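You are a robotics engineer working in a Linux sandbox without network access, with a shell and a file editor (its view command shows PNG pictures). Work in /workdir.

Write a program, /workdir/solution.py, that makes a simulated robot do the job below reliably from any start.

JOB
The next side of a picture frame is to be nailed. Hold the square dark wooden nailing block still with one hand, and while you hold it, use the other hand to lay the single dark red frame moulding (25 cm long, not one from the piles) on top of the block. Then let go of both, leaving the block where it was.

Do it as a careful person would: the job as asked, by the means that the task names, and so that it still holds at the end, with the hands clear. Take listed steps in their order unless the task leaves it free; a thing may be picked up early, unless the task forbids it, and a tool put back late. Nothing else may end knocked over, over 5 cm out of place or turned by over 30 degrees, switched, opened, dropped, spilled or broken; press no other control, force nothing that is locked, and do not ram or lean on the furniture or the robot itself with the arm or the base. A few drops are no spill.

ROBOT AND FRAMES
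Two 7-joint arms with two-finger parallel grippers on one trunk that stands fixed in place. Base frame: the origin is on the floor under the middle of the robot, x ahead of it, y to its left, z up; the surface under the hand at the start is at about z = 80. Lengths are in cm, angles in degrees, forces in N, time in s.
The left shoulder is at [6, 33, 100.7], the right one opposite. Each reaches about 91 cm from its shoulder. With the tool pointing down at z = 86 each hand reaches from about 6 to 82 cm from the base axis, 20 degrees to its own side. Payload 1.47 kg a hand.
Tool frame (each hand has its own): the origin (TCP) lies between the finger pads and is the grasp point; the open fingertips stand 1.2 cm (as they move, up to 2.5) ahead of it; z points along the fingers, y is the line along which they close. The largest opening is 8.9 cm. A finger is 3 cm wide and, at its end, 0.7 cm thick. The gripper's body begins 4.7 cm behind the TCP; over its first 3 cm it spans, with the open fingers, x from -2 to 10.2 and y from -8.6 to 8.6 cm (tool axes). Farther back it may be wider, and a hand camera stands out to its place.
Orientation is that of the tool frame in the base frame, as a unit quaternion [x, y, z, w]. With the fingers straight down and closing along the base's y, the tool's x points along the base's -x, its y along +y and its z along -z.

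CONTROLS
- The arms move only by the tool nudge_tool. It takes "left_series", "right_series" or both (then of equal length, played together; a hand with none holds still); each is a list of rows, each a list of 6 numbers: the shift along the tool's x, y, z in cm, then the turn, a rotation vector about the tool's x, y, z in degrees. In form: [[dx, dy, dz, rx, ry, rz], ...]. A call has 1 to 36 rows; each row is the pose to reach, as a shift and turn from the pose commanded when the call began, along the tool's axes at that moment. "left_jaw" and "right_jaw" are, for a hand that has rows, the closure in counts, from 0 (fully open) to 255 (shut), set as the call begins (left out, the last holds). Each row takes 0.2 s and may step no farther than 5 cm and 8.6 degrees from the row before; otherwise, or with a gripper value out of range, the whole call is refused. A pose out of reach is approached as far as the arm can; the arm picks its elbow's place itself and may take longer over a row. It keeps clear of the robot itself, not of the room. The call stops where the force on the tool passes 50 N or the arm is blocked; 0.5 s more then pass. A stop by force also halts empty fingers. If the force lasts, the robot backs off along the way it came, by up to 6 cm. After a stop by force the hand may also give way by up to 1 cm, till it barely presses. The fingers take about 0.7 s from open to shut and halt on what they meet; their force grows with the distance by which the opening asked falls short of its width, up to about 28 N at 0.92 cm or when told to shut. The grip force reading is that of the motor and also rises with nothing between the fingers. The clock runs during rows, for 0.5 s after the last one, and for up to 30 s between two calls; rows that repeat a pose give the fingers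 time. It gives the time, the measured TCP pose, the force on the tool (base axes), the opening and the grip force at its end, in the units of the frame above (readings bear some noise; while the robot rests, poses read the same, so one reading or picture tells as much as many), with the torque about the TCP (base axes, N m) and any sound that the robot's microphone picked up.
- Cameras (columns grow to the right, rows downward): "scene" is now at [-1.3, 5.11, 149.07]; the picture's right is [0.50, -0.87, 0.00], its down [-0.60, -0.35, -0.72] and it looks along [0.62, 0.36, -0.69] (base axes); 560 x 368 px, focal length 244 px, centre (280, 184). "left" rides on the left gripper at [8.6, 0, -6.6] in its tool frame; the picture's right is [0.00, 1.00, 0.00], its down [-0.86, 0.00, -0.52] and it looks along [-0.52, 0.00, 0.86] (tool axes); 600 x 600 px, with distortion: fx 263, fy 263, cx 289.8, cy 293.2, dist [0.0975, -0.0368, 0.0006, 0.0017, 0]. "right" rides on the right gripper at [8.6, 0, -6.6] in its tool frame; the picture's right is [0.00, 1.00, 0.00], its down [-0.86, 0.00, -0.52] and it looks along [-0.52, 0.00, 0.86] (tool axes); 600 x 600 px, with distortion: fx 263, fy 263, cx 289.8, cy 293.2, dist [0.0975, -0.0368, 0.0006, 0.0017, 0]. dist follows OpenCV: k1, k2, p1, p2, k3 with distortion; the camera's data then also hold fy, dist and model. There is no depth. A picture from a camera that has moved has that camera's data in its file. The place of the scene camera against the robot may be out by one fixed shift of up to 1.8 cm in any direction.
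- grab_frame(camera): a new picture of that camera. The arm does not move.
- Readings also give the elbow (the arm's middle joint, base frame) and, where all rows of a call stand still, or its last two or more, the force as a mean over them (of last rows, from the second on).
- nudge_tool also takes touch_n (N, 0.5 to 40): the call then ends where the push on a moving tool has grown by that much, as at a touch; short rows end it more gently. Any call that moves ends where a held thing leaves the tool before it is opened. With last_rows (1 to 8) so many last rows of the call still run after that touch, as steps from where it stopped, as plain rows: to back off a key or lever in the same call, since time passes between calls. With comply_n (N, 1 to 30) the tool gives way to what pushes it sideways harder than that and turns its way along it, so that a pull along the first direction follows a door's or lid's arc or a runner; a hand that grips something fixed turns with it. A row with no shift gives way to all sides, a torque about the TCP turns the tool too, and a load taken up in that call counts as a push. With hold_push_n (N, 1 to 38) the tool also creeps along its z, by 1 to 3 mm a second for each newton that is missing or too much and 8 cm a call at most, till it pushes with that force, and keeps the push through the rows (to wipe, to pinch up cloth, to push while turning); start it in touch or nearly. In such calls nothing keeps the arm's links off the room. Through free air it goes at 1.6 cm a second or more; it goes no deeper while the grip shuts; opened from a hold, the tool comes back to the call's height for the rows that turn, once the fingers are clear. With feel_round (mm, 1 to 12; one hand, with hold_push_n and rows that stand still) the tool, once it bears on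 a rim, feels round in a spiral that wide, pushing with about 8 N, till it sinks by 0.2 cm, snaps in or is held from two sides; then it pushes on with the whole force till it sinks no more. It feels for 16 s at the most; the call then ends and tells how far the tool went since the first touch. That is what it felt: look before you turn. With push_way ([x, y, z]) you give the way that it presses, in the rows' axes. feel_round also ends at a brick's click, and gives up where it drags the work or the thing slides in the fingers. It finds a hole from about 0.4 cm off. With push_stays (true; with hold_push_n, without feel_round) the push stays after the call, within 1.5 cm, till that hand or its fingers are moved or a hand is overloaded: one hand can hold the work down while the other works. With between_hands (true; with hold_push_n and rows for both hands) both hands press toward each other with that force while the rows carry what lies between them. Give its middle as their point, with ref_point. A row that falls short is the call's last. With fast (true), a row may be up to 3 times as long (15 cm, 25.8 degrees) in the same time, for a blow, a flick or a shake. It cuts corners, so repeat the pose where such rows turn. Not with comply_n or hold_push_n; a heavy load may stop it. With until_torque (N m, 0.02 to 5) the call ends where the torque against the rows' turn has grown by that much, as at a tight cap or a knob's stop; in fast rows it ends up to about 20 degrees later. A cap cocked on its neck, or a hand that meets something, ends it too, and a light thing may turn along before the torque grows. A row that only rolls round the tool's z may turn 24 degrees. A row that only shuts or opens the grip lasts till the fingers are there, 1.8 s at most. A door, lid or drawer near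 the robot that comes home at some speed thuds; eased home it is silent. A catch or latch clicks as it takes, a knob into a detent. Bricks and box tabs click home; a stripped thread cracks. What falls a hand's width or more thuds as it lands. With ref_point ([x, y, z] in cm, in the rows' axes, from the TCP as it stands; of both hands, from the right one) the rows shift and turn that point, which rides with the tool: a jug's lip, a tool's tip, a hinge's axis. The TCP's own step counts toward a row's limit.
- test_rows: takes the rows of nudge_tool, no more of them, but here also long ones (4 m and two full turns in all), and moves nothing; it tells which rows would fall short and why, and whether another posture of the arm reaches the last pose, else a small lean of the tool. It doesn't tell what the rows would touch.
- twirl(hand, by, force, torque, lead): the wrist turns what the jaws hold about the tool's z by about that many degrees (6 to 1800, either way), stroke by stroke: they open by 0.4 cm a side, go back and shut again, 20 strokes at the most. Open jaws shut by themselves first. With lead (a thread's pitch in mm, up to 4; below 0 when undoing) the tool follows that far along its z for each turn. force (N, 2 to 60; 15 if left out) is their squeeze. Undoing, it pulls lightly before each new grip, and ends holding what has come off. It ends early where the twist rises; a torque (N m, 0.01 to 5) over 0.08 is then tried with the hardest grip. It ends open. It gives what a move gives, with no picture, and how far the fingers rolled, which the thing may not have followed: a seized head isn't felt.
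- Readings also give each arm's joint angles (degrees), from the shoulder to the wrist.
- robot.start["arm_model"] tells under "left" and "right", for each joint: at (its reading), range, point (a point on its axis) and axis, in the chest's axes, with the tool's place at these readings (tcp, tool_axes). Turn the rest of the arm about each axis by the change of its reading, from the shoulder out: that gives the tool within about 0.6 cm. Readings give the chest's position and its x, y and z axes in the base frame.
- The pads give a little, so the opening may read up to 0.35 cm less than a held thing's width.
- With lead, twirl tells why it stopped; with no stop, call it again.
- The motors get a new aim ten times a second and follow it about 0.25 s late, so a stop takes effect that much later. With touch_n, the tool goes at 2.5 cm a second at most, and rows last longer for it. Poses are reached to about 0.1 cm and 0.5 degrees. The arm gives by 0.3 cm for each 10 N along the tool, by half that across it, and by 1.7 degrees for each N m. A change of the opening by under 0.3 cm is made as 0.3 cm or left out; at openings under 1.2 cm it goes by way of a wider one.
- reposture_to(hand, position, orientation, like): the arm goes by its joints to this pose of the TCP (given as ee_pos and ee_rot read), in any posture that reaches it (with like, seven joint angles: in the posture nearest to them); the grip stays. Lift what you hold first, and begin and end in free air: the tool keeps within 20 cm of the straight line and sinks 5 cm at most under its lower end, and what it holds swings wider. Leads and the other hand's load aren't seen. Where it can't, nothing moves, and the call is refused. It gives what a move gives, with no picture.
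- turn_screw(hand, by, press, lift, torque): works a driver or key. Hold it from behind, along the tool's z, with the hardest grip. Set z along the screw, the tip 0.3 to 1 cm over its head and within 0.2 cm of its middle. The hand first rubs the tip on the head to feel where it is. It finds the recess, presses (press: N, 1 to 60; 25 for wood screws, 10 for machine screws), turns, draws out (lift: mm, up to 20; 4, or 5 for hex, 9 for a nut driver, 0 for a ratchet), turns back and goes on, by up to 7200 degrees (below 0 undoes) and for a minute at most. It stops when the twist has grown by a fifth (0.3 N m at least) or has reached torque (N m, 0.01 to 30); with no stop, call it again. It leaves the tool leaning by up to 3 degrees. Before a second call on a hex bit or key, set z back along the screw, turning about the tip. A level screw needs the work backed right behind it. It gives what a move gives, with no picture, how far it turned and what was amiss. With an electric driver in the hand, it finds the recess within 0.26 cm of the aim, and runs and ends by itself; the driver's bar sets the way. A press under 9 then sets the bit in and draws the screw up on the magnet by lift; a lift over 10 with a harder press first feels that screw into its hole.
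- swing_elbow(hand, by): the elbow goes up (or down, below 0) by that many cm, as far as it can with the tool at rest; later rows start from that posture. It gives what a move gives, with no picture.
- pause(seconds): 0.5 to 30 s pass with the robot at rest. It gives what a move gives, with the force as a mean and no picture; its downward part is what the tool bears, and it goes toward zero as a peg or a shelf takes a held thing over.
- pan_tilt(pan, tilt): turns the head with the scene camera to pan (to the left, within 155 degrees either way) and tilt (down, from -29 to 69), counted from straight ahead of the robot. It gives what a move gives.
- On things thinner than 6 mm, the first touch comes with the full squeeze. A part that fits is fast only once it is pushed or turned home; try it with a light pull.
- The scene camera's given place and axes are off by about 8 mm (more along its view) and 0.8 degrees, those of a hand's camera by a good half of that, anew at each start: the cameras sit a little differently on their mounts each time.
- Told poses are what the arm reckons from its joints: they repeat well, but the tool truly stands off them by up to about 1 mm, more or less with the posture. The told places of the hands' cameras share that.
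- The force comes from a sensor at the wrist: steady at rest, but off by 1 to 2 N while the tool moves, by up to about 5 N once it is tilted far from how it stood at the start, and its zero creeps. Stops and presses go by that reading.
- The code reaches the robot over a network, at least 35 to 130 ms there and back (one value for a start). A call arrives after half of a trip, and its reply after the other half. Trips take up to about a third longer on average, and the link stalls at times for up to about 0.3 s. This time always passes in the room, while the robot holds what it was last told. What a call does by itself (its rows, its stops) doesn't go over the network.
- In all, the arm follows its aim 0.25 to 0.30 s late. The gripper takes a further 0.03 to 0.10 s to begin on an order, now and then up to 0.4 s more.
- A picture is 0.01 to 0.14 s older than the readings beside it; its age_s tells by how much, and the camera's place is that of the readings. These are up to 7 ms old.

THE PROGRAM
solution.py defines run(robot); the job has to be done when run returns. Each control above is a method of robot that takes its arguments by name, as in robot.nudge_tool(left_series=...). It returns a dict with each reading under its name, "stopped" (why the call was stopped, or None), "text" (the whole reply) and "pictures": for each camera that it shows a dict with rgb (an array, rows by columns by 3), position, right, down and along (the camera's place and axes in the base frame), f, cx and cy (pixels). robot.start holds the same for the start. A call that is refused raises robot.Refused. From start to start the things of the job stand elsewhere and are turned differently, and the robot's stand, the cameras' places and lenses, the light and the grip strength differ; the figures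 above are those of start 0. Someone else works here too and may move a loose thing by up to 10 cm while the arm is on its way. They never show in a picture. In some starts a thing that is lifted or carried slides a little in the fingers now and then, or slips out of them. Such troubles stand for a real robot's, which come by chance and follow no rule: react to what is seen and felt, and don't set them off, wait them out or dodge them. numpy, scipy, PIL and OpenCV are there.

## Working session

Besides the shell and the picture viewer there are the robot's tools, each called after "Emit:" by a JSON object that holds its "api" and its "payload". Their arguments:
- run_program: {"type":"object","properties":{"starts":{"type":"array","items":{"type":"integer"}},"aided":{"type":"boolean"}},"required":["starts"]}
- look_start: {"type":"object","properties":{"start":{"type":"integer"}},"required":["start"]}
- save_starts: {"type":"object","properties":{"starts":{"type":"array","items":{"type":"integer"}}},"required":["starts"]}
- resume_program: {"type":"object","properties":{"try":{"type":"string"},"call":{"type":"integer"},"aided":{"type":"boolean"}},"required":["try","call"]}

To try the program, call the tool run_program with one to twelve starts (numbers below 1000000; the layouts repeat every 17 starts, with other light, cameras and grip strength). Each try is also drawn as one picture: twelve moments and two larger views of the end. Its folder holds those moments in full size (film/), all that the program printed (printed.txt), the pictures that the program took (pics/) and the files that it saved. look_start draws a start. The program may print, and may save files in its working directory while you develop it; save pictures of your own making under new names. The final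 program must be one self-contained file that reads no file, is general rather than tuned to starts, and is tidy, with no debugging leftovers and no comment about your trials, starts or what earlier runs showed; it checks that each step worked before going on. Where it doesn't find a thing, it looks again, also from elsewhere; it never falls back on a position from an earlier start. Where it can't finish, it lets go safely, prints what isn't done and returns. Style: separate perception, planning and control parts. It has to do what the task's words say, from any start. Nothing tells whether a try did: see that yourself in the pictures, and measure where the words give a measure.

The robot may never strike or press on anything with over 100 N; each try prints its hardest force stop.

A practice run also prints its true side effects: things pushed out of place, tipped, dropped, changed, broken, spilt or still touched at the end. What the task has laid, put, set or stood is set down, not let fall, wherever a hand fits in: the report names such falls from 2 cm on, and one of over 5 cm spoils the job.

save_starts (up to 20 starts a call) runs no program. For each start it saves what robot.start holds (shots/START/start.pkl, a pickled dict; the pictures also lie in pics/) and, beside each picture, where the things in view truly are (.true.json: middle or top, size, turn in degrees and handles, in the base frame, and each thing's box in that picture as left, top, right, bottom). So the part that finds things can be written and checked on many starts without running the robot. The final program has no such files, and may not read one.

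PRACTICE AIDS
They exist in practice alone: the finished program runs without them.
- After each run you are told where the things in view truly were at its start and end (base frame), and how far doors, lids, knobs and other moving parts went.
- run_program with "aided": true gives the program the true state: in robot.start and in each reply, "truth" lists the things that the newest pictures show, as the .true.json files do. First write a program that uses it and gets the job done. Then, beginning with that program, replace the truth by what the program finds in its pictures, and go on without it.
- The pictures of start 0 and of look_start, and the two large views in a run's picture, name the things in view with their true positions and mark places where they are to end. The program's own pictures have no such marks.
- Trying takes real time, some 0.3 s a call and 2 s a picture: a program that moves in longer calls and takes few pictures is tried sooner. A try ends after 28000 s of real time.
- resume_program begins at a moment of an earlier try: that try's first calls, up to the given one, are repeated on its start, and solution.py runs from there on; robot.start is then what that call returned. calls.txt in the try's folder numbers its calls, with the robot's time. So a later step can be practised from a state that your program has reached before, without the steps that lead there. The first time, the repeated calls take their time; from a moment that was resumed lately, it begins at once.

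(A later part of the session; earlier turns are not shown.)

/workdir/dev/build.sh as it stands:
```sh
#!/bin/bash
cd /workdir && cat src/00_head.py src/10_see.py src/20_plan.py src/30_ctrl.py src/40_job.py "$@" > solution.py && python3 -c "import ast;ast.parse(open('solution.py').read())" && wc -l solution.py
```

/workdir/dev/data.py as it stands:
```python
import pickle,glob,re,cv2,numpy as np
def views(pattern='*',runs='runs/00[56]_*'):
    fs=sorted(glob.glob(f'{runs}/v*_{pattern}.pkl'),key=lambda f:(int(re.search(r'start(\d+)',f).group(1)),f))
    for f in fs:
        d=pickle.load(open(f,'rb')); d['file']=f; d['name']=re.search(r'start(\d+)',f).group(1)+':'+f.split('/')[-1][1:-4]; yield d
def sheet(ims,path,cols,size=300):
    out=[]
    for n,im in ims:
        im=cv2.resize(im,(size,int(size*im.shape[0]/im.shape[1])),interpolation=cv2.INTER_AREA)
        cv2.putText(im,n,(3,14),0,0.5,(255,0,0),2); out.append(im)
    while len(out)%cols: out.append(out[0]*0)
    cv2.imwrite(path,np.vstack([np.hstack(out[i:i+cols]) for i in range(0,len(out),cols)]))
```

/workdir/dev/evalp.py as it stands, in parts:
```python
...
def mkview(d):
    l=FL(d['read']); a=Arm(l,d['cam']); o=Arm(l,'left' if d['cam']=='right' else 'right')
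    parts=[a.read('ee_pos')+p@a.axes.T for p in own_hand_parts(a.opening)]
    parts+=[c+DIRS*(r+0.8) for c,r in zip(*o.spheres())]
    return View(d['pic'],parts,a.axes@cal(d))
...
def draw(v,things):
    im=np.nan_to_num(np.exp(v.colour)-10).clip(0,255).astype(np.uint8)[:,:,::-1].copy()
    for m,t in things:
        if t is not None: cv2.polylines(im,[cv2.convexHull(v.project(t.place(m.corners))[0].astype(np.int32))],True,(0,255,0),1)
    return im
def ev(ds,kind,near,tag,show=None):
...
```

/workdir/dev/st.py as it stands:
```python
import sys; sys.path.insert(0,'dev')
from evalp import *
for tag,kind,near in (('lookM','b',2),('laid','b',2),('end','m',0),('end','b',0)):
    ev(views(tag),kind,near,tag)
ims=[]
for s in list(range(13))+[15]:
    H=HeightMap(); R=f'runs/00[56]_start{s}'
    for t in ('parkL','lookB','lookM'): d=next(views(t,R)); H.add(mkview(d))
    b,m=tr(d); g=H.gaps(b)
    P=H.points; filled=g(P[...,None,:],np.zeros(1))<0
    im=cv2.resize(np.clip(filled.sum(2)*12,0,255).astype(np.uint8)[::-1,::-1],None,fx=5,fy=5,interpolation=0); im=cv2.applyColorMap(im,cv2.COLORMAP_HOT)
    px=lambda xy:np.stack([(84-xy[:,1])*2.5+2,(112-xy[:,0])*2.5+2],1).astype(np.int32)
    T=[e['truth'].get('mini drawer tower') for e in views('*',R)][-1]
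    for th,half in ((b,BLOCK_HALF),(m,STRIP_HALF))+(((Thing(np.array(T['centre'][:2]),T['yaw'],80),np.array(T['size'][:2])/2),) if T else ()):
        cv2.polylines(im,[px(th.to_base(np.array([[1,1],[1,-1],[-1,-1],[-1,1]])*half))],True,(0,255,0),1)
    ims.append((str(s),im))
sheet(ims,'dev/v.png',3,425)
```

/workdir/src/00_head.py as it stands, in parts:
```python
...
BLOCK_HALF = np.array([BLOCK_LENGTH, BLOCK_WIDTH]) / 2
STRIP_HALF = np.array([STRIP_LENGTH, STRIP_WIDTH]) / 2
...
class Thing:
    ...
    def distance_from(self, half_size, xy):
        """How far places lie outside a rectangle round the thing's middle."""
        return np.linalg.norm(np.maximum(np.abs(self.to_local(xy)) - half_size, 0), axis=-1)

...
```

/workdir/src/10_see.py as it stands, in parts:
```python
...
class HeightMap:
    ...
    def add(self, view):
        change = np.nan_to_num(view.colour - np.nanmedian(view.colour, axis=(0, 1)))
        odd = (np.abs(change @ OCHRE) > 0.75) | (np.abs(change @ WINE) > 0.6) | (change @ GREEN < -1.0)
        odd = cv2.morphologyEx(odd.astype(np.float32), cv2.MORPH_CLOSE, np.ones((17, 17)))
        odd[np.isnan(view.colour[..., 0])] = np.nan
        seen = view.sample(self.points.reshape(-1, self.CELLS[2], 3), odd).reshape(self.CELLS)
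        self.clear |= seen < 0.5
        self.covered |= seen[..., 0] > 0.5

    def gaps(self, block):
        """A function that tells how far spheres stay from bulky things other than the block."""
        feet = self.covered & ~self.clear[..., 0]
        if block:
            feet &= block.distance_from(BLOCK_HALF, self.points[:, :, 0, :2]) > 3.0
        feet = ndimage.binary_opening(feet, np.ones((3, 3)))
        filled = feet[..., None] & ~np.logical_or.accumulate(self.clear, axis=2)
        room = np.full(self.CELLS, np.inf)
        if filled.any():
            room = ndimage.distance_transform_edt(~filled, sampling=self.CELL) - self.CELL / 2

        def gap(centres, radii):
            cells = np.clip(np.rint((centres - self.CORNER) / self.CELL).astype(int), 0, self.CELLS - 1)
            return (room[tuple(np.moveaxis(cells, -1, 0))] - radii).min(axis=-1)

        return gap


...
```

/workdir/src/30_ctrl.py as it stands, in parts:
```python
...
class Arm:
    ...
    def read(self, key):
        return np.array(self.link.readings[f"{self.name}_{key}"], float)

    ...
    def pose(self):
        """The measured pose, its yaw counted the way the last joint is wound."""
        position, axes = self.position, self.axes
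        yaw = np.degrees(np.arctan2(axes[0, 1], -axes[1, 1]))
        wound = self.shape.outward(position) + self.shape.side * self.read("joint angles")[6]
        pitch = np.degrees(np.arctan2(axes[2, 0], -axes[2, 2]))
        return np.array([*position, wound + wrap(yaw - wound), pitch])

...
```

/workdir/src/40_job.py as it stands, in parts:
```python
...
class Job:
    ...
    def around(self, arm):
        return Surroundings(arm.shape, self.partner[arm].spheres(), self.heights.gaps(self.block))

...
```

View /workdir/dev/v.png

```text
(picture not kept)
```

```bash
cd /workdir && cat > dev/st2.py <<'E'
import sys; sys.path.insert(0,'dev')
from evalp import *
ims=[]
for s in (0,1,4,10,12):
  for t in ('parkL','lookM'):
    v=mkview(next(views(t,f'runs/00[56]_start{s}')))
    change = np.nan_to_num(v.colour - np.nanmedian(v.colour, axis=(0, 1)))
    odd = (np.abs(change @ OCHRE) > 0.75) | (np.abs(change @ WINE) > 0.6) | (change @ GREEN < -1.0)
    cl = cv2.morphologyEx(odd.astype(np.uint8), cv2.MORPH_CLOSE, np.ones((17, 17)))
    im=draw(v,[]); cs,_=cv2.findContours(cl,cv2.RETR_LIST,cv2.CHAIN_APPROX_NONE); cv2.drawContours(im,cs,-1,(255,255,0),1)
    ims.append((f'{s}{t}',im[:280,:280].copy()))
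sheet(ims,'dev/v.png',5,300)
E
python3 dev/st2.py
```

```text
(no output)
```

View /workdir/dev/v.png

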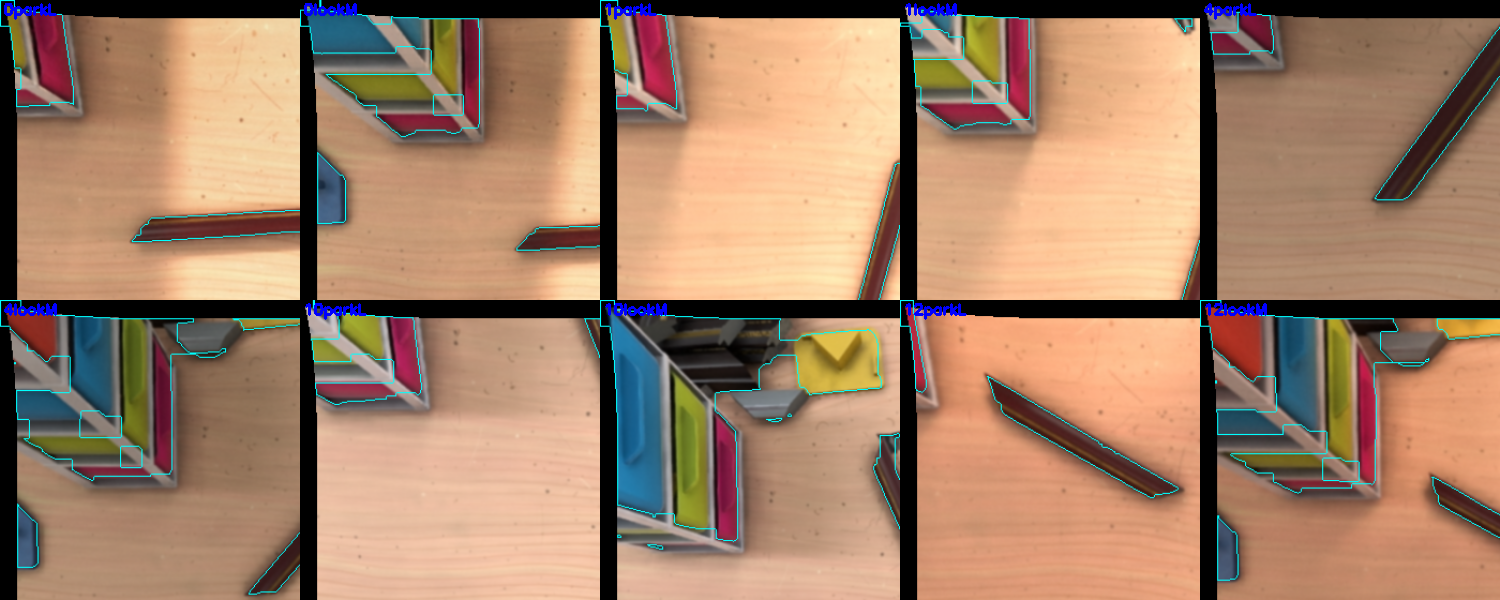

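```bash
cd /workdir && python3 - <<'E'
s=open('src/10_see.py').read()
s=s.replace("odd = cv2.morphologyEx(odd.astype(np.float32), cv2.MORPH_CLOSE, np.ones((17, 17)))","odd = cv2.dilate(odd.astype(np.float32), cv2.getStructuringElement(cv2.MORPH_ELLIPSE, (31, 31)))")
s=s.replace('''    def gaps(self, block):
        """A function that tells how far spheres stay from bulky things other than the block."""
        feet = self.covered & ~self.clear[..., 0]
        if block:
            feet &= block.distance_from(BLOCK_HALF, self.points[:, :, 0, :2]) > 3.0
        feet = ndimage.binary_opening(feet, np.ones((3, 3)))
''','''    def gaps(self, block, strip):
        """A function that tells how far spheres stay from bulky things other than the work."""
        feet = ~self.clear[..., 0]
        for thing, half_size in ((block, BLOCK_HALF), (strip, STRIP_HALF)):
            if thing:
                feet &= thing.distance_from(half_size, self.points[:, :, 0, :2]) > 4.5
        feet = ndimage.binary_opening(feet, np.ones((6, 6))) & self.covered
''')
open('src/10_see.py','w').write(s)
s=open('src/40_job.py').read()
s=s.replace("self.heights.gaps(self.block)","self.heights.gaps(self.block, self.strip)")
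open('src/40_job.py','w').write(s)
s=open('dev/st.py').read()
s=s.replace("H.gaps(b)","H.gaps(b,m)").replace("for tag,kind,near in (('lookM','b',2),('laid','b',2),('end','m',0),('end','b',0)):\n    ev(views(tag),kind,near,tag)\n","")
open('dev/hm.py','w').write(s)
E
python3 dev/hm.py
```

```text
(no output)
```

View /workdir/dev/v.png

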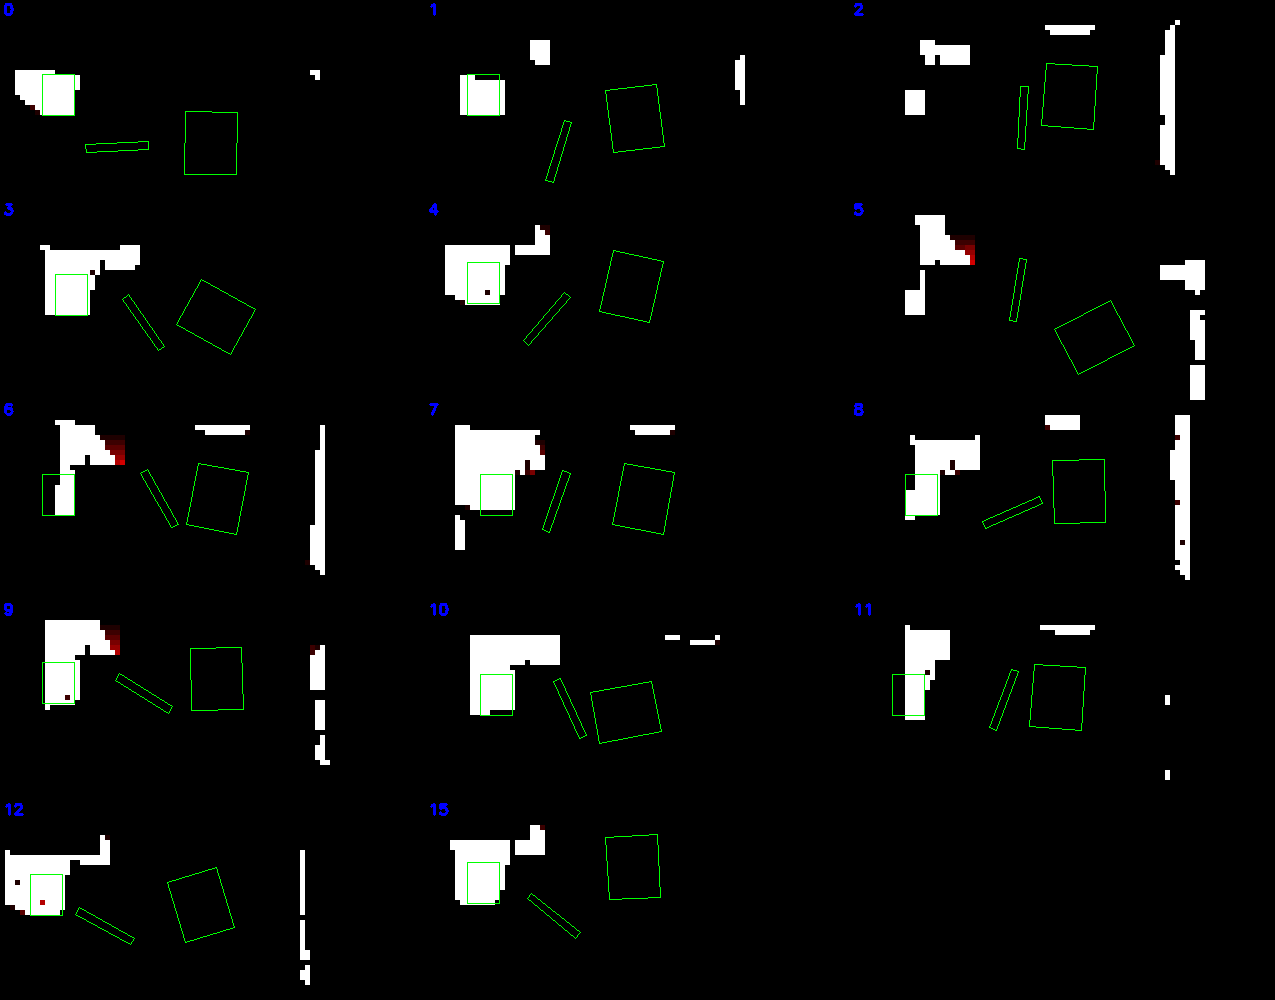

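```bash
cd /workdir && cat > dev/logwrap.py <<'E'


import pickle, time
_T={}; _n=[0]; _log=[None]
def LOG(*a):
    if _log[0] is None: _log[0]=open('log.txt','w',buffering=1)
    print(*a,file=_log[0])
def _upd(r):
    for t in r.get('truth',[]) or []:
        if 'centre' in t: _T[t['name']]=t
def _picture(self):
    import sys
    r=self.link.robot.grab_frame(camera=self.name); _upd(r); _n[0]+=1
    f=sys._getframe(); tag=[]
    while f:
        if f.f_code.co_name in ('survey','hold_block','search_strip','hover','straddle','finish','drag_clear'): tag.append(f.f_code.co_name.replace('_',''))
        f=f.f_back
    tag=tag[0] if tag else 'x'
    pickle.dump({'pic':r['pictures'][self.name],'cam':self.name,'truth':dict(_T),'read':{k:v for k,v in self.link.readings.items() if k not in('pictures','truth')}},open(f'v{_n[0]:02d}_{tag}.pkl','wb'))
    LOG('PIC',_n[0],tag,self.name,'t',self.link.readings['time'],self.pose.round(1),*[(k[:7],t['centre'],t['yaw'],t['tilt']) for k,t in _T.items() if k[:7] in('nailing','twenty-')])
    return r['pictures'][self.name]
Arm.picture=_picture
def _wrapf(name,fmt):
    g=globals()[name]
    def w(*a,**k):
        t=time.process_time(); r=g(*a,**k); LOG(' ',name,fmt(r,a),f'{time.process_time()-t:.2f}s'); return r
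    globals()[name]=w
_wrapf('find_block',lambda r,a:r and f'{r} s={r.score:.2f}'); _wrapf('find_strip',lambda r,a:r and f'{r} s={r.score:.2f} slope={r.slope:.0f}')
_wrapf('mounting_error',lambda r,a:(r[0].round(2),round(float(r[1]),2))); _wrapf('plan_hold',lambda r,a:r.round(1))
_wrapf('plan_transfer',lambda r,a:(r.grasp.round(1).tolist(),r.opening,r.load,np.round(r.carry,1).tolist(),r.lay.round(1).tolist()))
_send=Arm.send
def _s(self,rows,opening=None,**o):
    r=_send(self,rows,opening,**o); R=self.link.readings
    if r or o or opening is not None: LOG('   send',self.name,len(rows),opening,{k:v for k,v in o.items() if k!='push_way'},'->',r,self.pose.round(2),'w',self.opening,'F',R['left_wrist_force'],R['right_wrist_force'])
    if 'reach' in R['text']: LOG('   TEXT',[l for l in R['text'].split('\n') if 'reach' in l])
    return r
Arm.send=_s
E
dev/build.sh dev/logwrap.py
```

```text
1088 solution.py
```

Emit:
{"api": "run_program", "payload": {"starts": [115,116,118]}}

```text
start 115: the program ran to its end; ended at 104 s after 63 calls; force stops 0; side effects: tower was pushed out of place; picture: runs/007_start115/film.png
truly, at the start (base frame, cm): nailing block middle [66.8, -2.2, 81.8], turned 97.0 degrees; twenty-five centimetre red frame moulding middle [64.6, 24.7, 80.9], turned 124.0 degrees; nailing block top [67.6, -2.1, 83.0], turned 96.0 degrees; drill speed switch middle [42.3, -43.7, 82.6], slid to 0.0 (shut 0.0, open 1.0); drill clutch ring middle [48.7, -46.8, 82.5], turned to -0.0 degrees (shut 0.0, open 288.0); drill chuck middle [52.0, -47.0, 82.4], turned to -0.0 degrees (shut 0.0, open 360.0); cordless drill middle [42.3, -51.0, 82.5], turned -3.0 degrees; drill trigger middle [44.8, -50.8, 82.5], slid to -0.0 (shut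 0.0, open 0.8); charcoal picture frame middle [29.4, -52.4, 82.7], turned -92.0 degrees
truly, at the end (base frame, cm): nailing block middle [66.8, -2.2, 81.8], turned 97.0 degrees; twenty-five centimetre red frame moulding middle [67.2, 26.2, 81.5], turned 124.0 degrees; nailing block top [67.6, -2.1, 83.0], turned 96.0 degrees; drill clutch ring middle [48.7, -46.8, 82.5], turned to -0.0 degrees (shut 0.0, open 288.0); drill chuck middle [52.0, -47.0, 82.4], turned to -0.0 degrees (shut 0.0, open 360.0); cordless drill middle [42.3, -51.0, 82.5], turned -3.0 degrees; drill trigger middle [44.8, -50.8, 82.5], slid to -0.0 (shut 0.0, open 0.8); black spacer strip middle [59.9, -53.8, 80.3], turned -161.0 degrees; charcoal picture frame middle [29.4, -52.4, 82.7], turned -92.0 degrees; black spacer strip middle [58.1, -55.5, 80.3], turned -161.0 degrees; black picture frame middle [29.2, -52.2, 80.9], turned -90.0 degrees; black spacer strip middle [56.6, -57.1, 80.3], turned -161.0 degrees; front battery catch middle [44.2, -60.2, 82.5], turned to -0.0 degrees (shut 0.0, open 10.0); drill battery middle [41.4, -59.9, 82.5], turned -3.0 degrees; black spacer strip middle [56.1, -58.3, 80.3], turned -161.0 degrees; rear battery catch middle [38.5, -59.9, 82.6], turned to -0.0 degrees (shut 0.0, open 10.0)
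truly, parts that move: drill speed switch slides from 0 (shut) to 10 (open) mm: 0 at the start, 0 to 0 on the way, 0 at the end; drill clutch ring turns from 0 (shut) to 288 (open) degrees: -0 at the start, -0 to -0 on the way, -0 at the end; drill chuck turns from 0 (shut) to 360 (open) degrees: -0 at the start, -0 to -0 on the way, -0 at the end; drill trigger slides from 0 (shut) to 8 (open) mm: -0 at the start, -0 to -0 on the way, -0 at the end; rear battery catch turns from 0 (shut) to 10 (open) degrees: -0 at the start, -0 to -0 on the way, -0 at the end; front battery catch turns from 0 (shut) to 10 (open) degrees: -0 at the start, -0 to -0 on the way, -0 at the end; red mini drawer slides from 0 (shut) to 88 (open) mm: 0 at the start, 0 to 0 on the way, 0 at the end; blue mini drawer slides from 0 (shut) to 88 (open) mm: -0 at the start, -0 to -0 on the way, 0 at the end
The block is at (66.8, -1.9, 80.0) at 7 degrees, the moulding at (64.9, 24.4, 80.0) at -57 degrees.
The right hand holds the block.
Trying again: the moulding slipped out of the fingers.
Trying again: the moulding slipped out of the fingers.
Trying again: the moulding is not under the hand.
Trouble: there is no clear way to take the moulding and lay it on the block.
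The block is at (66.9, -1.8, 80.0) at 7 degrees, the moulding at (58.1, -55.3, 80.0) at 20 degrees.
Trouble: there is no place to hold the block that leaves room for the other hand.
The block is at (66.9, -2.0, 80.0) at 7 degrees, the moulding at (58.1, -55.3, 80.0) at 20 degrees.
Trouble: there is no place to hold the block that leaves room for the other hand.
Not done: the moulding has not been laid on the held block.

start 116: the program ran to its end; ended at 81 s after 44 calls; force stops 0; side effects: none; picture: runs/007_start116/film.png
truly, at the start (base frame, cm): nailing block middle [57.2, 13.4, 81.8], turned -56.0 degrees; twenty-five centimetre red frame moulding middle [58.5, 41.7, 80.9], turned 142.0 degrees; nailing block top [56.5, 13.0, 83.0], turned -57.0 degrees; red mini drawer middle [74.8, 65.6, 99.6], slid to 0.0 (shut 0.0, open 8.8); blue mini drawer middle [74.8, 65.6, 93.8], slid to -0.0 (shut 0.0, open 8.8); mini drawer tower middle [74.8, 66.2, 91.9], turned -90.0 degrees; green mini drawer middle [74.8, 65.6, 88.0], slid to -0.0 (shut 0.0, open 8.8); pink mini drawer middle [74.8, 65.6, 82.2], slid to -0.0 (shut 0.0, open 8.8)
truly, at the end (base frame, cm): nailing block middle [57.2, 13.4, 81.8], turned -56.0 degrees; twenty-five centimetre red frame moulding middle [57.8, 13.4, 83.9], turned 154.0 degrees; nailing block top [56.5, 13.0, 83.0], turned -57.0 degrees; drill speed switch middle [42.3, -38.7, 82.6], slid to 0.0 (shut 0.0, open 1.0); drill chuck middle [52.0, -42.0, 82.4], turned to -0.0 degrees (shut 0.0, open 360.0); drill clutch ring middle [48.7, -41.8, 82.5], turned to -0.0 degrees (shut 0.0, open 288.0); cordless drill middle [42.3, -46.0, 82.5], turned -3.0 degrees; black spacer strip middle [59.9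, -48.8, 80.3], turned -161.0 degrees; black spacer strip middle [58.1, -50.5, 80.3], turned -161.0 degrees; black spacer strip middle [56.6, -52.1, 80.3], turned -161.0 degrees; black spacer strip middle [56.1, -53.3, 80.3], turned -161.0 degrees; front battery catch middle [44.2, -55.2, 82.5], turned to -0.0 degrees (shut 0.0, open 10.0); drill battery middle [41.4, -54.9, 82.5], turned -3.0 degrees; charcoal picture frame middle [29.4, -47.4, 82.7], turned -92.0 degrees; black picture frame middle [29.2, -47.2, 80.9], turned -90.0 degrees; bronze water bottle middle [55.5, -64.2, 91.9], turned -90.0 degrees
truly, parts that move: red mini drawer slides from 0 (shut) to 88 (open) mm: 0 at the start, 0 to 0 on the way, 0 at the end; blue mini drawer slides from 0 (shut) to 88 (open) mm: -0 at the start, -0 to -0 on the way, -0 at the end; green mini drawer slides from 0 (shut) to 88 (open) mm: -0 at the start, -0 to -0 on the way, -0 at the end; pink mini drawer slides from 0 (shut) to 88 (open) mm: -0 at the start, -0 to -0 on the way, -0 at the end; drill speed switch slides from 0 (shut) to 10 (open) mm: 0 at the start, 0 to 0 on the way, 0 at the end; drill clutch ring turns from 0 (shut) to 288 (open) degrees: -0 at the start, -0 to -0 on the way, -0 at the end; drill chuck turns from 0 (shut) to 360 (open) degrees: -0 at the start, -0 to -0 on the way, -0 at the end; drill trigger slides from 0 (shut) to 8 (open) mm: -0 at the start, -0 to -0 on the way, -0 at the end
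The block is at (57.0, 13.1, 80.0) at -146 degrees, the moulding at (58.3, 41.7, 80.0) at -37 degrees.
The right hand holds the block.
Trying again: the moulding is not between the fingers.
Done: the moulding lies on the block at (57.3, 13.4, 83.0) at -27 degrees.

start 118: the program ran to its end; ended at 136 s after 80 calls; force stops 0; side effects: twenty-five centimetre red frame moulding was let fall 4 cm into its place; picture: runs/007_start118/film.png
truly, at the start (base frame, cm): nailing block middle [52.5, -8.3, 81.8], turned 73.0 degrees; twenty-five centimetre red frame moulding middle [62.9, 34.1, 80.9], turned 177.0 degrees; nailing block top [53.3, -8.6, 83.0], turned 72.0 degrees; drill speed switch middle [42.3, -48.7, 82.6], slid to 0.0 (shut 0.0, open 1.0); drill clutch ring middle [48.7, -51.8, 82.5], turned to -0.0 degrees (shut 0.0, open 288.0); drill chuck middle [52.0, -52.0, 82.4], turned to -0.0 degrees (shut 0.0, open 360.0)
truly, at the end (base frame, cm): nailing block middle [52.5, -8.3, 81.8], turned 73.0 degrees; twenty-five centimetre red frame moulding middle [61.6, 25.8, 81.5], turned 157.0 degrees; nailing block top [53.3, -8.6, 83.0], turned 72.0 degrees; drill speed switch middle [42.3, -48.7, 82.6], slid to 0.0 (shut 0.0, open 1.0); drill clutch ring middle [48.7, -51.8, 82.5], turned to -0.0 degrees (shut 0.0, open 288.0); drill chuck middle [52.0, -52.0, 82.4], turned to -0.0 degrees (shut 0.0, open 360.0); cordless drill middle [42.3, -56.0, 82.5], turned -3.0 degrees; drill trigger middle [44.8, -55.8, 82.5], slid to -0.0 (shut 0.0, open 0.8)
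truly, parts that move: drill speed switch slides from 0 (shut) to 10 (open) mm: 0 at the start, 0 to 0 on the way, 0 at the end; drill clutch ring turns from 0 (shut) to 288 (open) degrees: -0 at the start, -0 to -0 on the way, -0 at the end; drill chuck turns from 0 (shut) to 360 (open) degrees: -0 at the start, -0 to -0 on the way, -0 at the end; drill trigger slides from 0 (shut) to 8 (open) mm: -0 at the start, -0 to -0 on the way, -0 at the end; red mini drawer slides from 0 (shut) to 88 (open) mm: 0 at the start, 0 to 0 on the way, 0 at the end; blue mini drawer slides from 0 (shut) to 88 (open) mm: -0 at the start, -0 to -0 on the way, 0 at the end; green mini drawer slides from 0 (shut) to 88 (open) mm: -0 at the start, -0 to -0 on the way, 0 at the end; pink mini drawer slides from 0 (shut) to 88 (open) mm: -0 at the start, -0 to -0 on the way, -0 at the end
The block is at (52.0, -8.3, 80.0) at -16 degrees, the moulding at (62.9, 34.3, 80.0) at -2 degrees.
The right hand holds the block.
Trying again: the moulding slipped out of the fingers.
Trying again: the moulding slipped out of the fingers.
Trouble: the left hand did not arrive: it fell short.
The block is at (52.0, -8.3, 80.0) at -16 degrees, the moulding at (82.8, 55.1, 80.0) at 180 degrees.
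The right hand holds the block.
Trouble: the left hand did not arrive: it fell short.
The block is at (52.0, -8.3, 80.0) at -16 degrees, the moulding at (82.9, 55.2, 80.0) at 179 degrees.
The right hand holds the block.
Trouble: the left hand did not arrive: it fell short.
Not done: the moulding has not been laid on the held block.
```

```bash
cd /workdir && cut -c1-230 runs/007_start115/log.txt | head -90
```

```text
   send right 31 8.88 {} -> None [ 48.01 -26.05 108.97   0.28  30.13] w 8.89 F [0.1, 0.1, 0.1] [-0.4, 0.1, -0.3]
PIC 1 survey right t 7.0 [ 48.  -26.  109.    0.3  30.1]
  mounting_error (array([-0.7 ,  0.46,  0.26]), 0.53) 0.09s
  find_block (68.1, -1.2, 80.0) at 8 degrees s=0.71 0.39s
   send left 27 8.88 {} -> None [ 48.    26.06 109.02   0.22  30.13] w 8.89 F [0.1, 0.1, 0.6] [-0.4, -0.1, -0.3]
PIC 2 survey left t 13.8 [ 48.   26.1 109.    0.2  30.1]
  mounting_error (array([-0.1 , -0.12, -0.58]), 0.68) 0.07s
  find_block (66.5, -2.6, 80.0) at 6 degrees s=0.82 0.40s
PIC 3 survey right t 13.8 [ 48.  -26.  109.    0.3  30.1]
  mounting_error (array([-0.7 ,  0.46,  0.26]), 0.54) 0.07s
  find_strip (58.7, -55.5, 80.0) at 20 degrees s=0.78 slope=0 0.41s
PIC 4 survey left t 13.8 [ 48.   26.1 109.    0.2  30.1]
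  mounting_error (array([-0.1 , -0.14, -0.58]), 0.66) 0.06s
  find_strip (64.9, 24.4, 80.0) at -57 degrees s=0.90 slope=0 0.40s
   send right 7 8.88 {} -> None [ 52.57  -2.53 108.94  -0.22  29.91] w 8.89 F [0.2, -0.2, 0.3] [-0.3, -0.4, -0.6]
PIC 5 survey right t 17.9 [ 52.6  -2.5 108.9  -0.2  29.9]
  mounting_error (array([-0.72,  0.4 ,  0.28]), 0.76) 0.08s
  find_block (66.8, -1.9, 80.0) at 7 degrees s=0.73 0.39s
  plan_hold [ 59.9 -10.1  85.7  23.   50. ] 0.21s
   send right 5 8.88 {} -> None [ 59.93 -10.14  95.81  23.23  49.96] w 8.89 F [0.5, 0.2, 0.3] [-0.1, -0.3, -0.1]
   send right 3 0 {} -> None [ 59.92 -10.25  88.23  23.07  49.8 ] w 0.0 F [0.2, 0.3, 0.1] [-0.7, -0.3, -0.2]
   send right 4 0 {} -> None [ 59.88 -10.21  88.2   23.07  49.8 ] w 0.0 F [0.2, 0.2, 0.2] [-0.5, -0.3, -0.2]
   send right 10 None {'touch_n': 3.0} -> stopped in row 8 (right hand): the force on the tool changed by as much as was asked; the commanded pose now lies on the row's line, as far along as the tool got [ 59.82 -10.12  85.82  22.
   send right 10 None {'hold_push_n': 12.0, 'push_stays': True} -> None [ 59.93 -10.11  85.82  22.54  50.81] w 0.0 F [0.4, 0.2, 0.0] [-5.0, -1.7, 12.0]
   send left 6 8.88 {} -> None [ 52.24   6.86 109.06   0.11  30.13] w 8.89 F [0.6, -0.1, 0.3] [-4.6, -1.1, 12.0]
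PIC 6 holdblock left t 30.5 [5.220e+01 6.900e+00 1.091e+02 1.000e-01 3.010e+01]
  mounting_error (array([-0.04, -0.04, -0.58]), 0.66) 0.08s
  find_block (66.8, -1.9, 80.0) at 7 degrees s=0.73 0.32s
   send left 6 8.88 {} -> None [ 5.0870e+01  2.4470e+01  1.0888e+02 -6.0000e-02  3.0270e+01] w 8.89 F [-0.1, -0.2, 0.2] [-4.7, -2.0, 11.9]
PIC 7 searchstrip left t 33.0 [ 5.090e+01  2.450e+01  1.089e+02 -1.000e-01  3.030e+01]
  mounting_error (array([-0.1 , -0.04, -0.56]), 0.71) 0.06s
  find_strip (64.9, 24.4, 80.0) at -57 degrees s=0.90 slope=0 0.27s
  find_strip (65.0, 24.2, 80.0) at -56 degrees s=0.89 slope=0 0.43s
  plan_transfer ([64.9, 24.4, 83.2, -57.0, 30.0], 6.5, 0, [[64.9, 24.4, 88.7, -57.0, 30.0], [68.9, -0.1, 88.7, -33.0, 30.0]], [68.9, -0.1, 86.2, -33.0, 30.0]) 0.10s
   send left 9 8.88 {} -> None [ 64.85  24.47  93.18 -56.84  29.52] w 8.89 F [0.0, -0.2, -0.2] [-4.6, -1.4, 11.7]
PIC 8 hover left t 36.6 [ 64.8  24.5  93.2 -56.8  29.5]
  mounting_error (array([-0.04, -0.12, -0.58]), 0.7) 0.07s
  find_strip (64.5, 24.4, 80.0) at -56 degrees s=0.90 slope=0 0.29s
   send left 2 6.5 {} -> None [ 64.85  24.36  86.73 -57.38  29.94] w 6.48 F [0.3, 0.1, 0.3] [-5.3, -1.7, 12.4]
   send left 9 None {'touch_n': 4.0} -> None [ 64.89  24.38  83.09 -56.88  30.04] w 6.48 F [0.2, -0.2, 0.0] [-4.7, -1.7, 11.9]
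PIC 9 straddle left t 40.6 [ 64.9  24.4  83.1 -56.9  30. ]
  find_strip (64.4, 24.5, 80.0) at -56 degrees s=0.85 slope=0 0.30s
   send left 4 0 {} -> None [ 64.93  24.42  83.06 -56.88  30.04] w 2.99 F [0.1, -0.3, -0.1] [-4.8, -1.6, 12.0]
   send left 4 None {} -> stopped in row 4 (left hand): the held thing left the tool; the commanded pose is now the measured one [ 64.89  24.34  88.75 -56.81  29.96] w 0.0 F [0.3, -0.5, -0.2] [-5.7, -2.0, 12.6]
   send left 4 5.0 {} -> None [ 64.86  24.36  88.7  -56.84  30.08] w 5.0 F [0.4, -0.4, -0.3] [-4.6, -1.6, 11.9]
   send left 9 8.88 {} -> None [ 50.87  24.35 109.03   0.14  30.13] w 8.89 F [0.4, 0.3, 0.4] [-4.5, -1.5, 11.8]
PIC 10 searchstrip left t 48.7 [5.09e+01 2.44e+01 1.09e+02 1.00e-01 3.01e+01]
  mounting_error (array([-0.14, -0.08, -0.58]), 0.71) 0.07s
  find_strip (65.5, 24.7, 80.0) at -56 degrees s=0.90 slope=0 0.26s
  find_strip (65.6, 24.6, 80.0) at -56 degrees s=0.90 slope=0 0.39s
  plan_transfer ([65.5, 24.7, 83.2, -55.5, 30.0], 6.5, 0, [[65.5, 24.7, 88.7, -55.5, 30.0], [68.9, -0.1, 88.7, -33.0, 30.0]], [68.9, -0.1, 86.2, -33.0, 30.0]) 0.09s
   send left 8 8.88 {} -> None [ 65.6   24.61  93.14 -55.91  30.02] w 8.89 F [0.3, -0.1, -0.1] [-3.7, -1.2, 11.6]
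PIC 11 hover left t 52.1 [ 65.6  24.6  93.1 -55.9  30. ]
  mounting_error (array([-0.1 , -0.08, -0.58]), 0.71) 0.06s
  find_strip (64.9, 25.0, 80.0) at -56 degrees s=0.90 slope=0 0.28s
  plan_transfer ([64.9, 25.0, 83.2, -55.5, 30.0], 6.5, 0, [[64.9, 25.0, 88.7, -55.5, 30.0], [68.9, -0.1, 88.7, -33.0, 30.0]], [68.9, -0.1, 86.2, -33.0, 30.0]) 0.10s
   send left 1 8.88 {} -> None [ 64.82  24.93  93.18 -55.3   29.85] w 8.89 F [0.2, -0.3, 0.0] [-4.4, -1.6, 12.1]
PIC 12 hover left t 53.8 [ 64.8  24.9  93.2 -55.3  29.8]
  mounting_error (array([-0.06, -0.12, -0.56]), 0.69) 0.06s
  find_strip (64.9, 25.0, 80.0) at -56 degrees s=0.91 slope=0 0.29s
   send left 2 6.5 {} -> None [ 64.95  24.94  86.77 -55.44  30.18] w 6.48 F [0.1, -0.1, 0.6] [-4.7, -1.6, 12.0]
   send left 9 None {'touch_n': 4.0} -> None [ 64.88  25.09  83.16 -55.46  30.08] w 6.48 F [0.2, -0.1, 0.2] [-4.3, -1.5, 11.8]
PIC 13 straddle left t 57.9 [ 64.9  25.1  83.2 -55.5  30.1]
  find_strip (65.3, 24.5, 80.0) at -54 degrees s=0.86 slope=0 0.30s
   send left 4 0 {} -> None [ 64.94  25.07  83.12 -55.49  29.81] w 2.99 F [0.4, -0.3, 0.1] [-4.2, -1.4, 11.7]
   send left 4 None {} -> stopped in row 4 (left hand): the held thing left the tool; the commanded pose is now the measured one [ 64.83  25.02  88.65 -55.4   30.22] w 0.0 F [0.3, 0.1, 0.0] [-4.1, -1.3, 11.7]
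   send left 4 5.0 {} -> None [ 64.82  25.    88.64 -55.43  30.27] w 5.0 F [0.3, -0.2, 0.0] [-4.2, -1.4, 11.6]
   send left 8 8.88 {} -> None [ 50.96  24.93 109.     0.11  29.8 ] w 8.89 F [0.5, 0.3, 0.3] [-3.7, -1.4, 11.4]
PIC 14 searchstrip left t 66.8 [5.10e+01 2.49e+01 1.09e+02 1.00e-01 2.98e+01]
  mounting_error (array([-0.08, -0.08, -0.58]), 0.71) 0.09s
  find_strip None 0.26s
  find_strip None 0.41s
   send left 1 8.88 {} -> None [ 47.94  26.   108.89   0.14  30.38] w 8.89 F [0.5, 0.0, 0.6] [-3.9, -1.7, 12.9]
PIC 15 searchstrip left t 68.7 [4.790e+01 2.600e+01 1.089e+02 1.000e-01 3.040e+01]
  mounting_error (array([-0.1 , -0.08, -0.58]), 0.71) 0.07s
  find_strip None 0.27s
  find_strip (80.3, 57.2, 80.0) at -176 degrees s=0.68 slope=0 0.43s
  plan_transfer ([80.3, 57.2, 83.2, 3.5, 30.0], 6.5, 0, [[80.3, 57.2, 88.7, 3.5, 30.0], [69.4, 42.8, 88.7, 3.5, 30.0], [69.4, 42.8, 88.7, -33.0, 30.0], [68.9, -0.1, 88.7, -33.0, 30.0]], [68.9, -0.1, 86.2, -33.0, 30.0]) 0.12s
   send left 16 8.88 {} -> None [80.31 57.09 93.19  3.25 29.91] w 8.89 F [0.8, -0.5, 1.5] [-2.5, -1.1, 11.2]
PIC 16 hover left t 73.7 [80.3 57.1 93.2  3.3 29.9]
  mounting_error (array([-0.02, -0.08, -0.54]), 0.48) 0.08s
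  find_strip None 0.29s
   send left 12 8.88 {} -> None [ 5.8270e+01  5.7200e+01  1.0897e+02 -3.0000e-02  3.0020e+01] w 8.89 F [0.3, 0.2, -0.1] [-3.4, -1.8, 12.8]
PIC 17 searchstrip left t 77.4 [ 58.3  57.2 109.   -0.   30. ]
  mounting_error (array([-0.1 , -0.08, -0.62]), 0.68) 0.08s
  find_strip None 0.27s
  find_strip None 0.41s
   send left 10 8.88 {} -> None [ 4.8040e+01  2.6040e+01  1.0908e+02 -3.0000e-02  3.0020e+01] w 8.89 F [0.4, 0.1, 0.3] [-3.1, -1.6, 12.7]
PIC 18 searchstrip left t 81.8 [ 48.   26.  109.1  -0.   30. ]
  mounting_error (array([-0.1 , -0.08, -0.58]), 0.69) 0.08s
```

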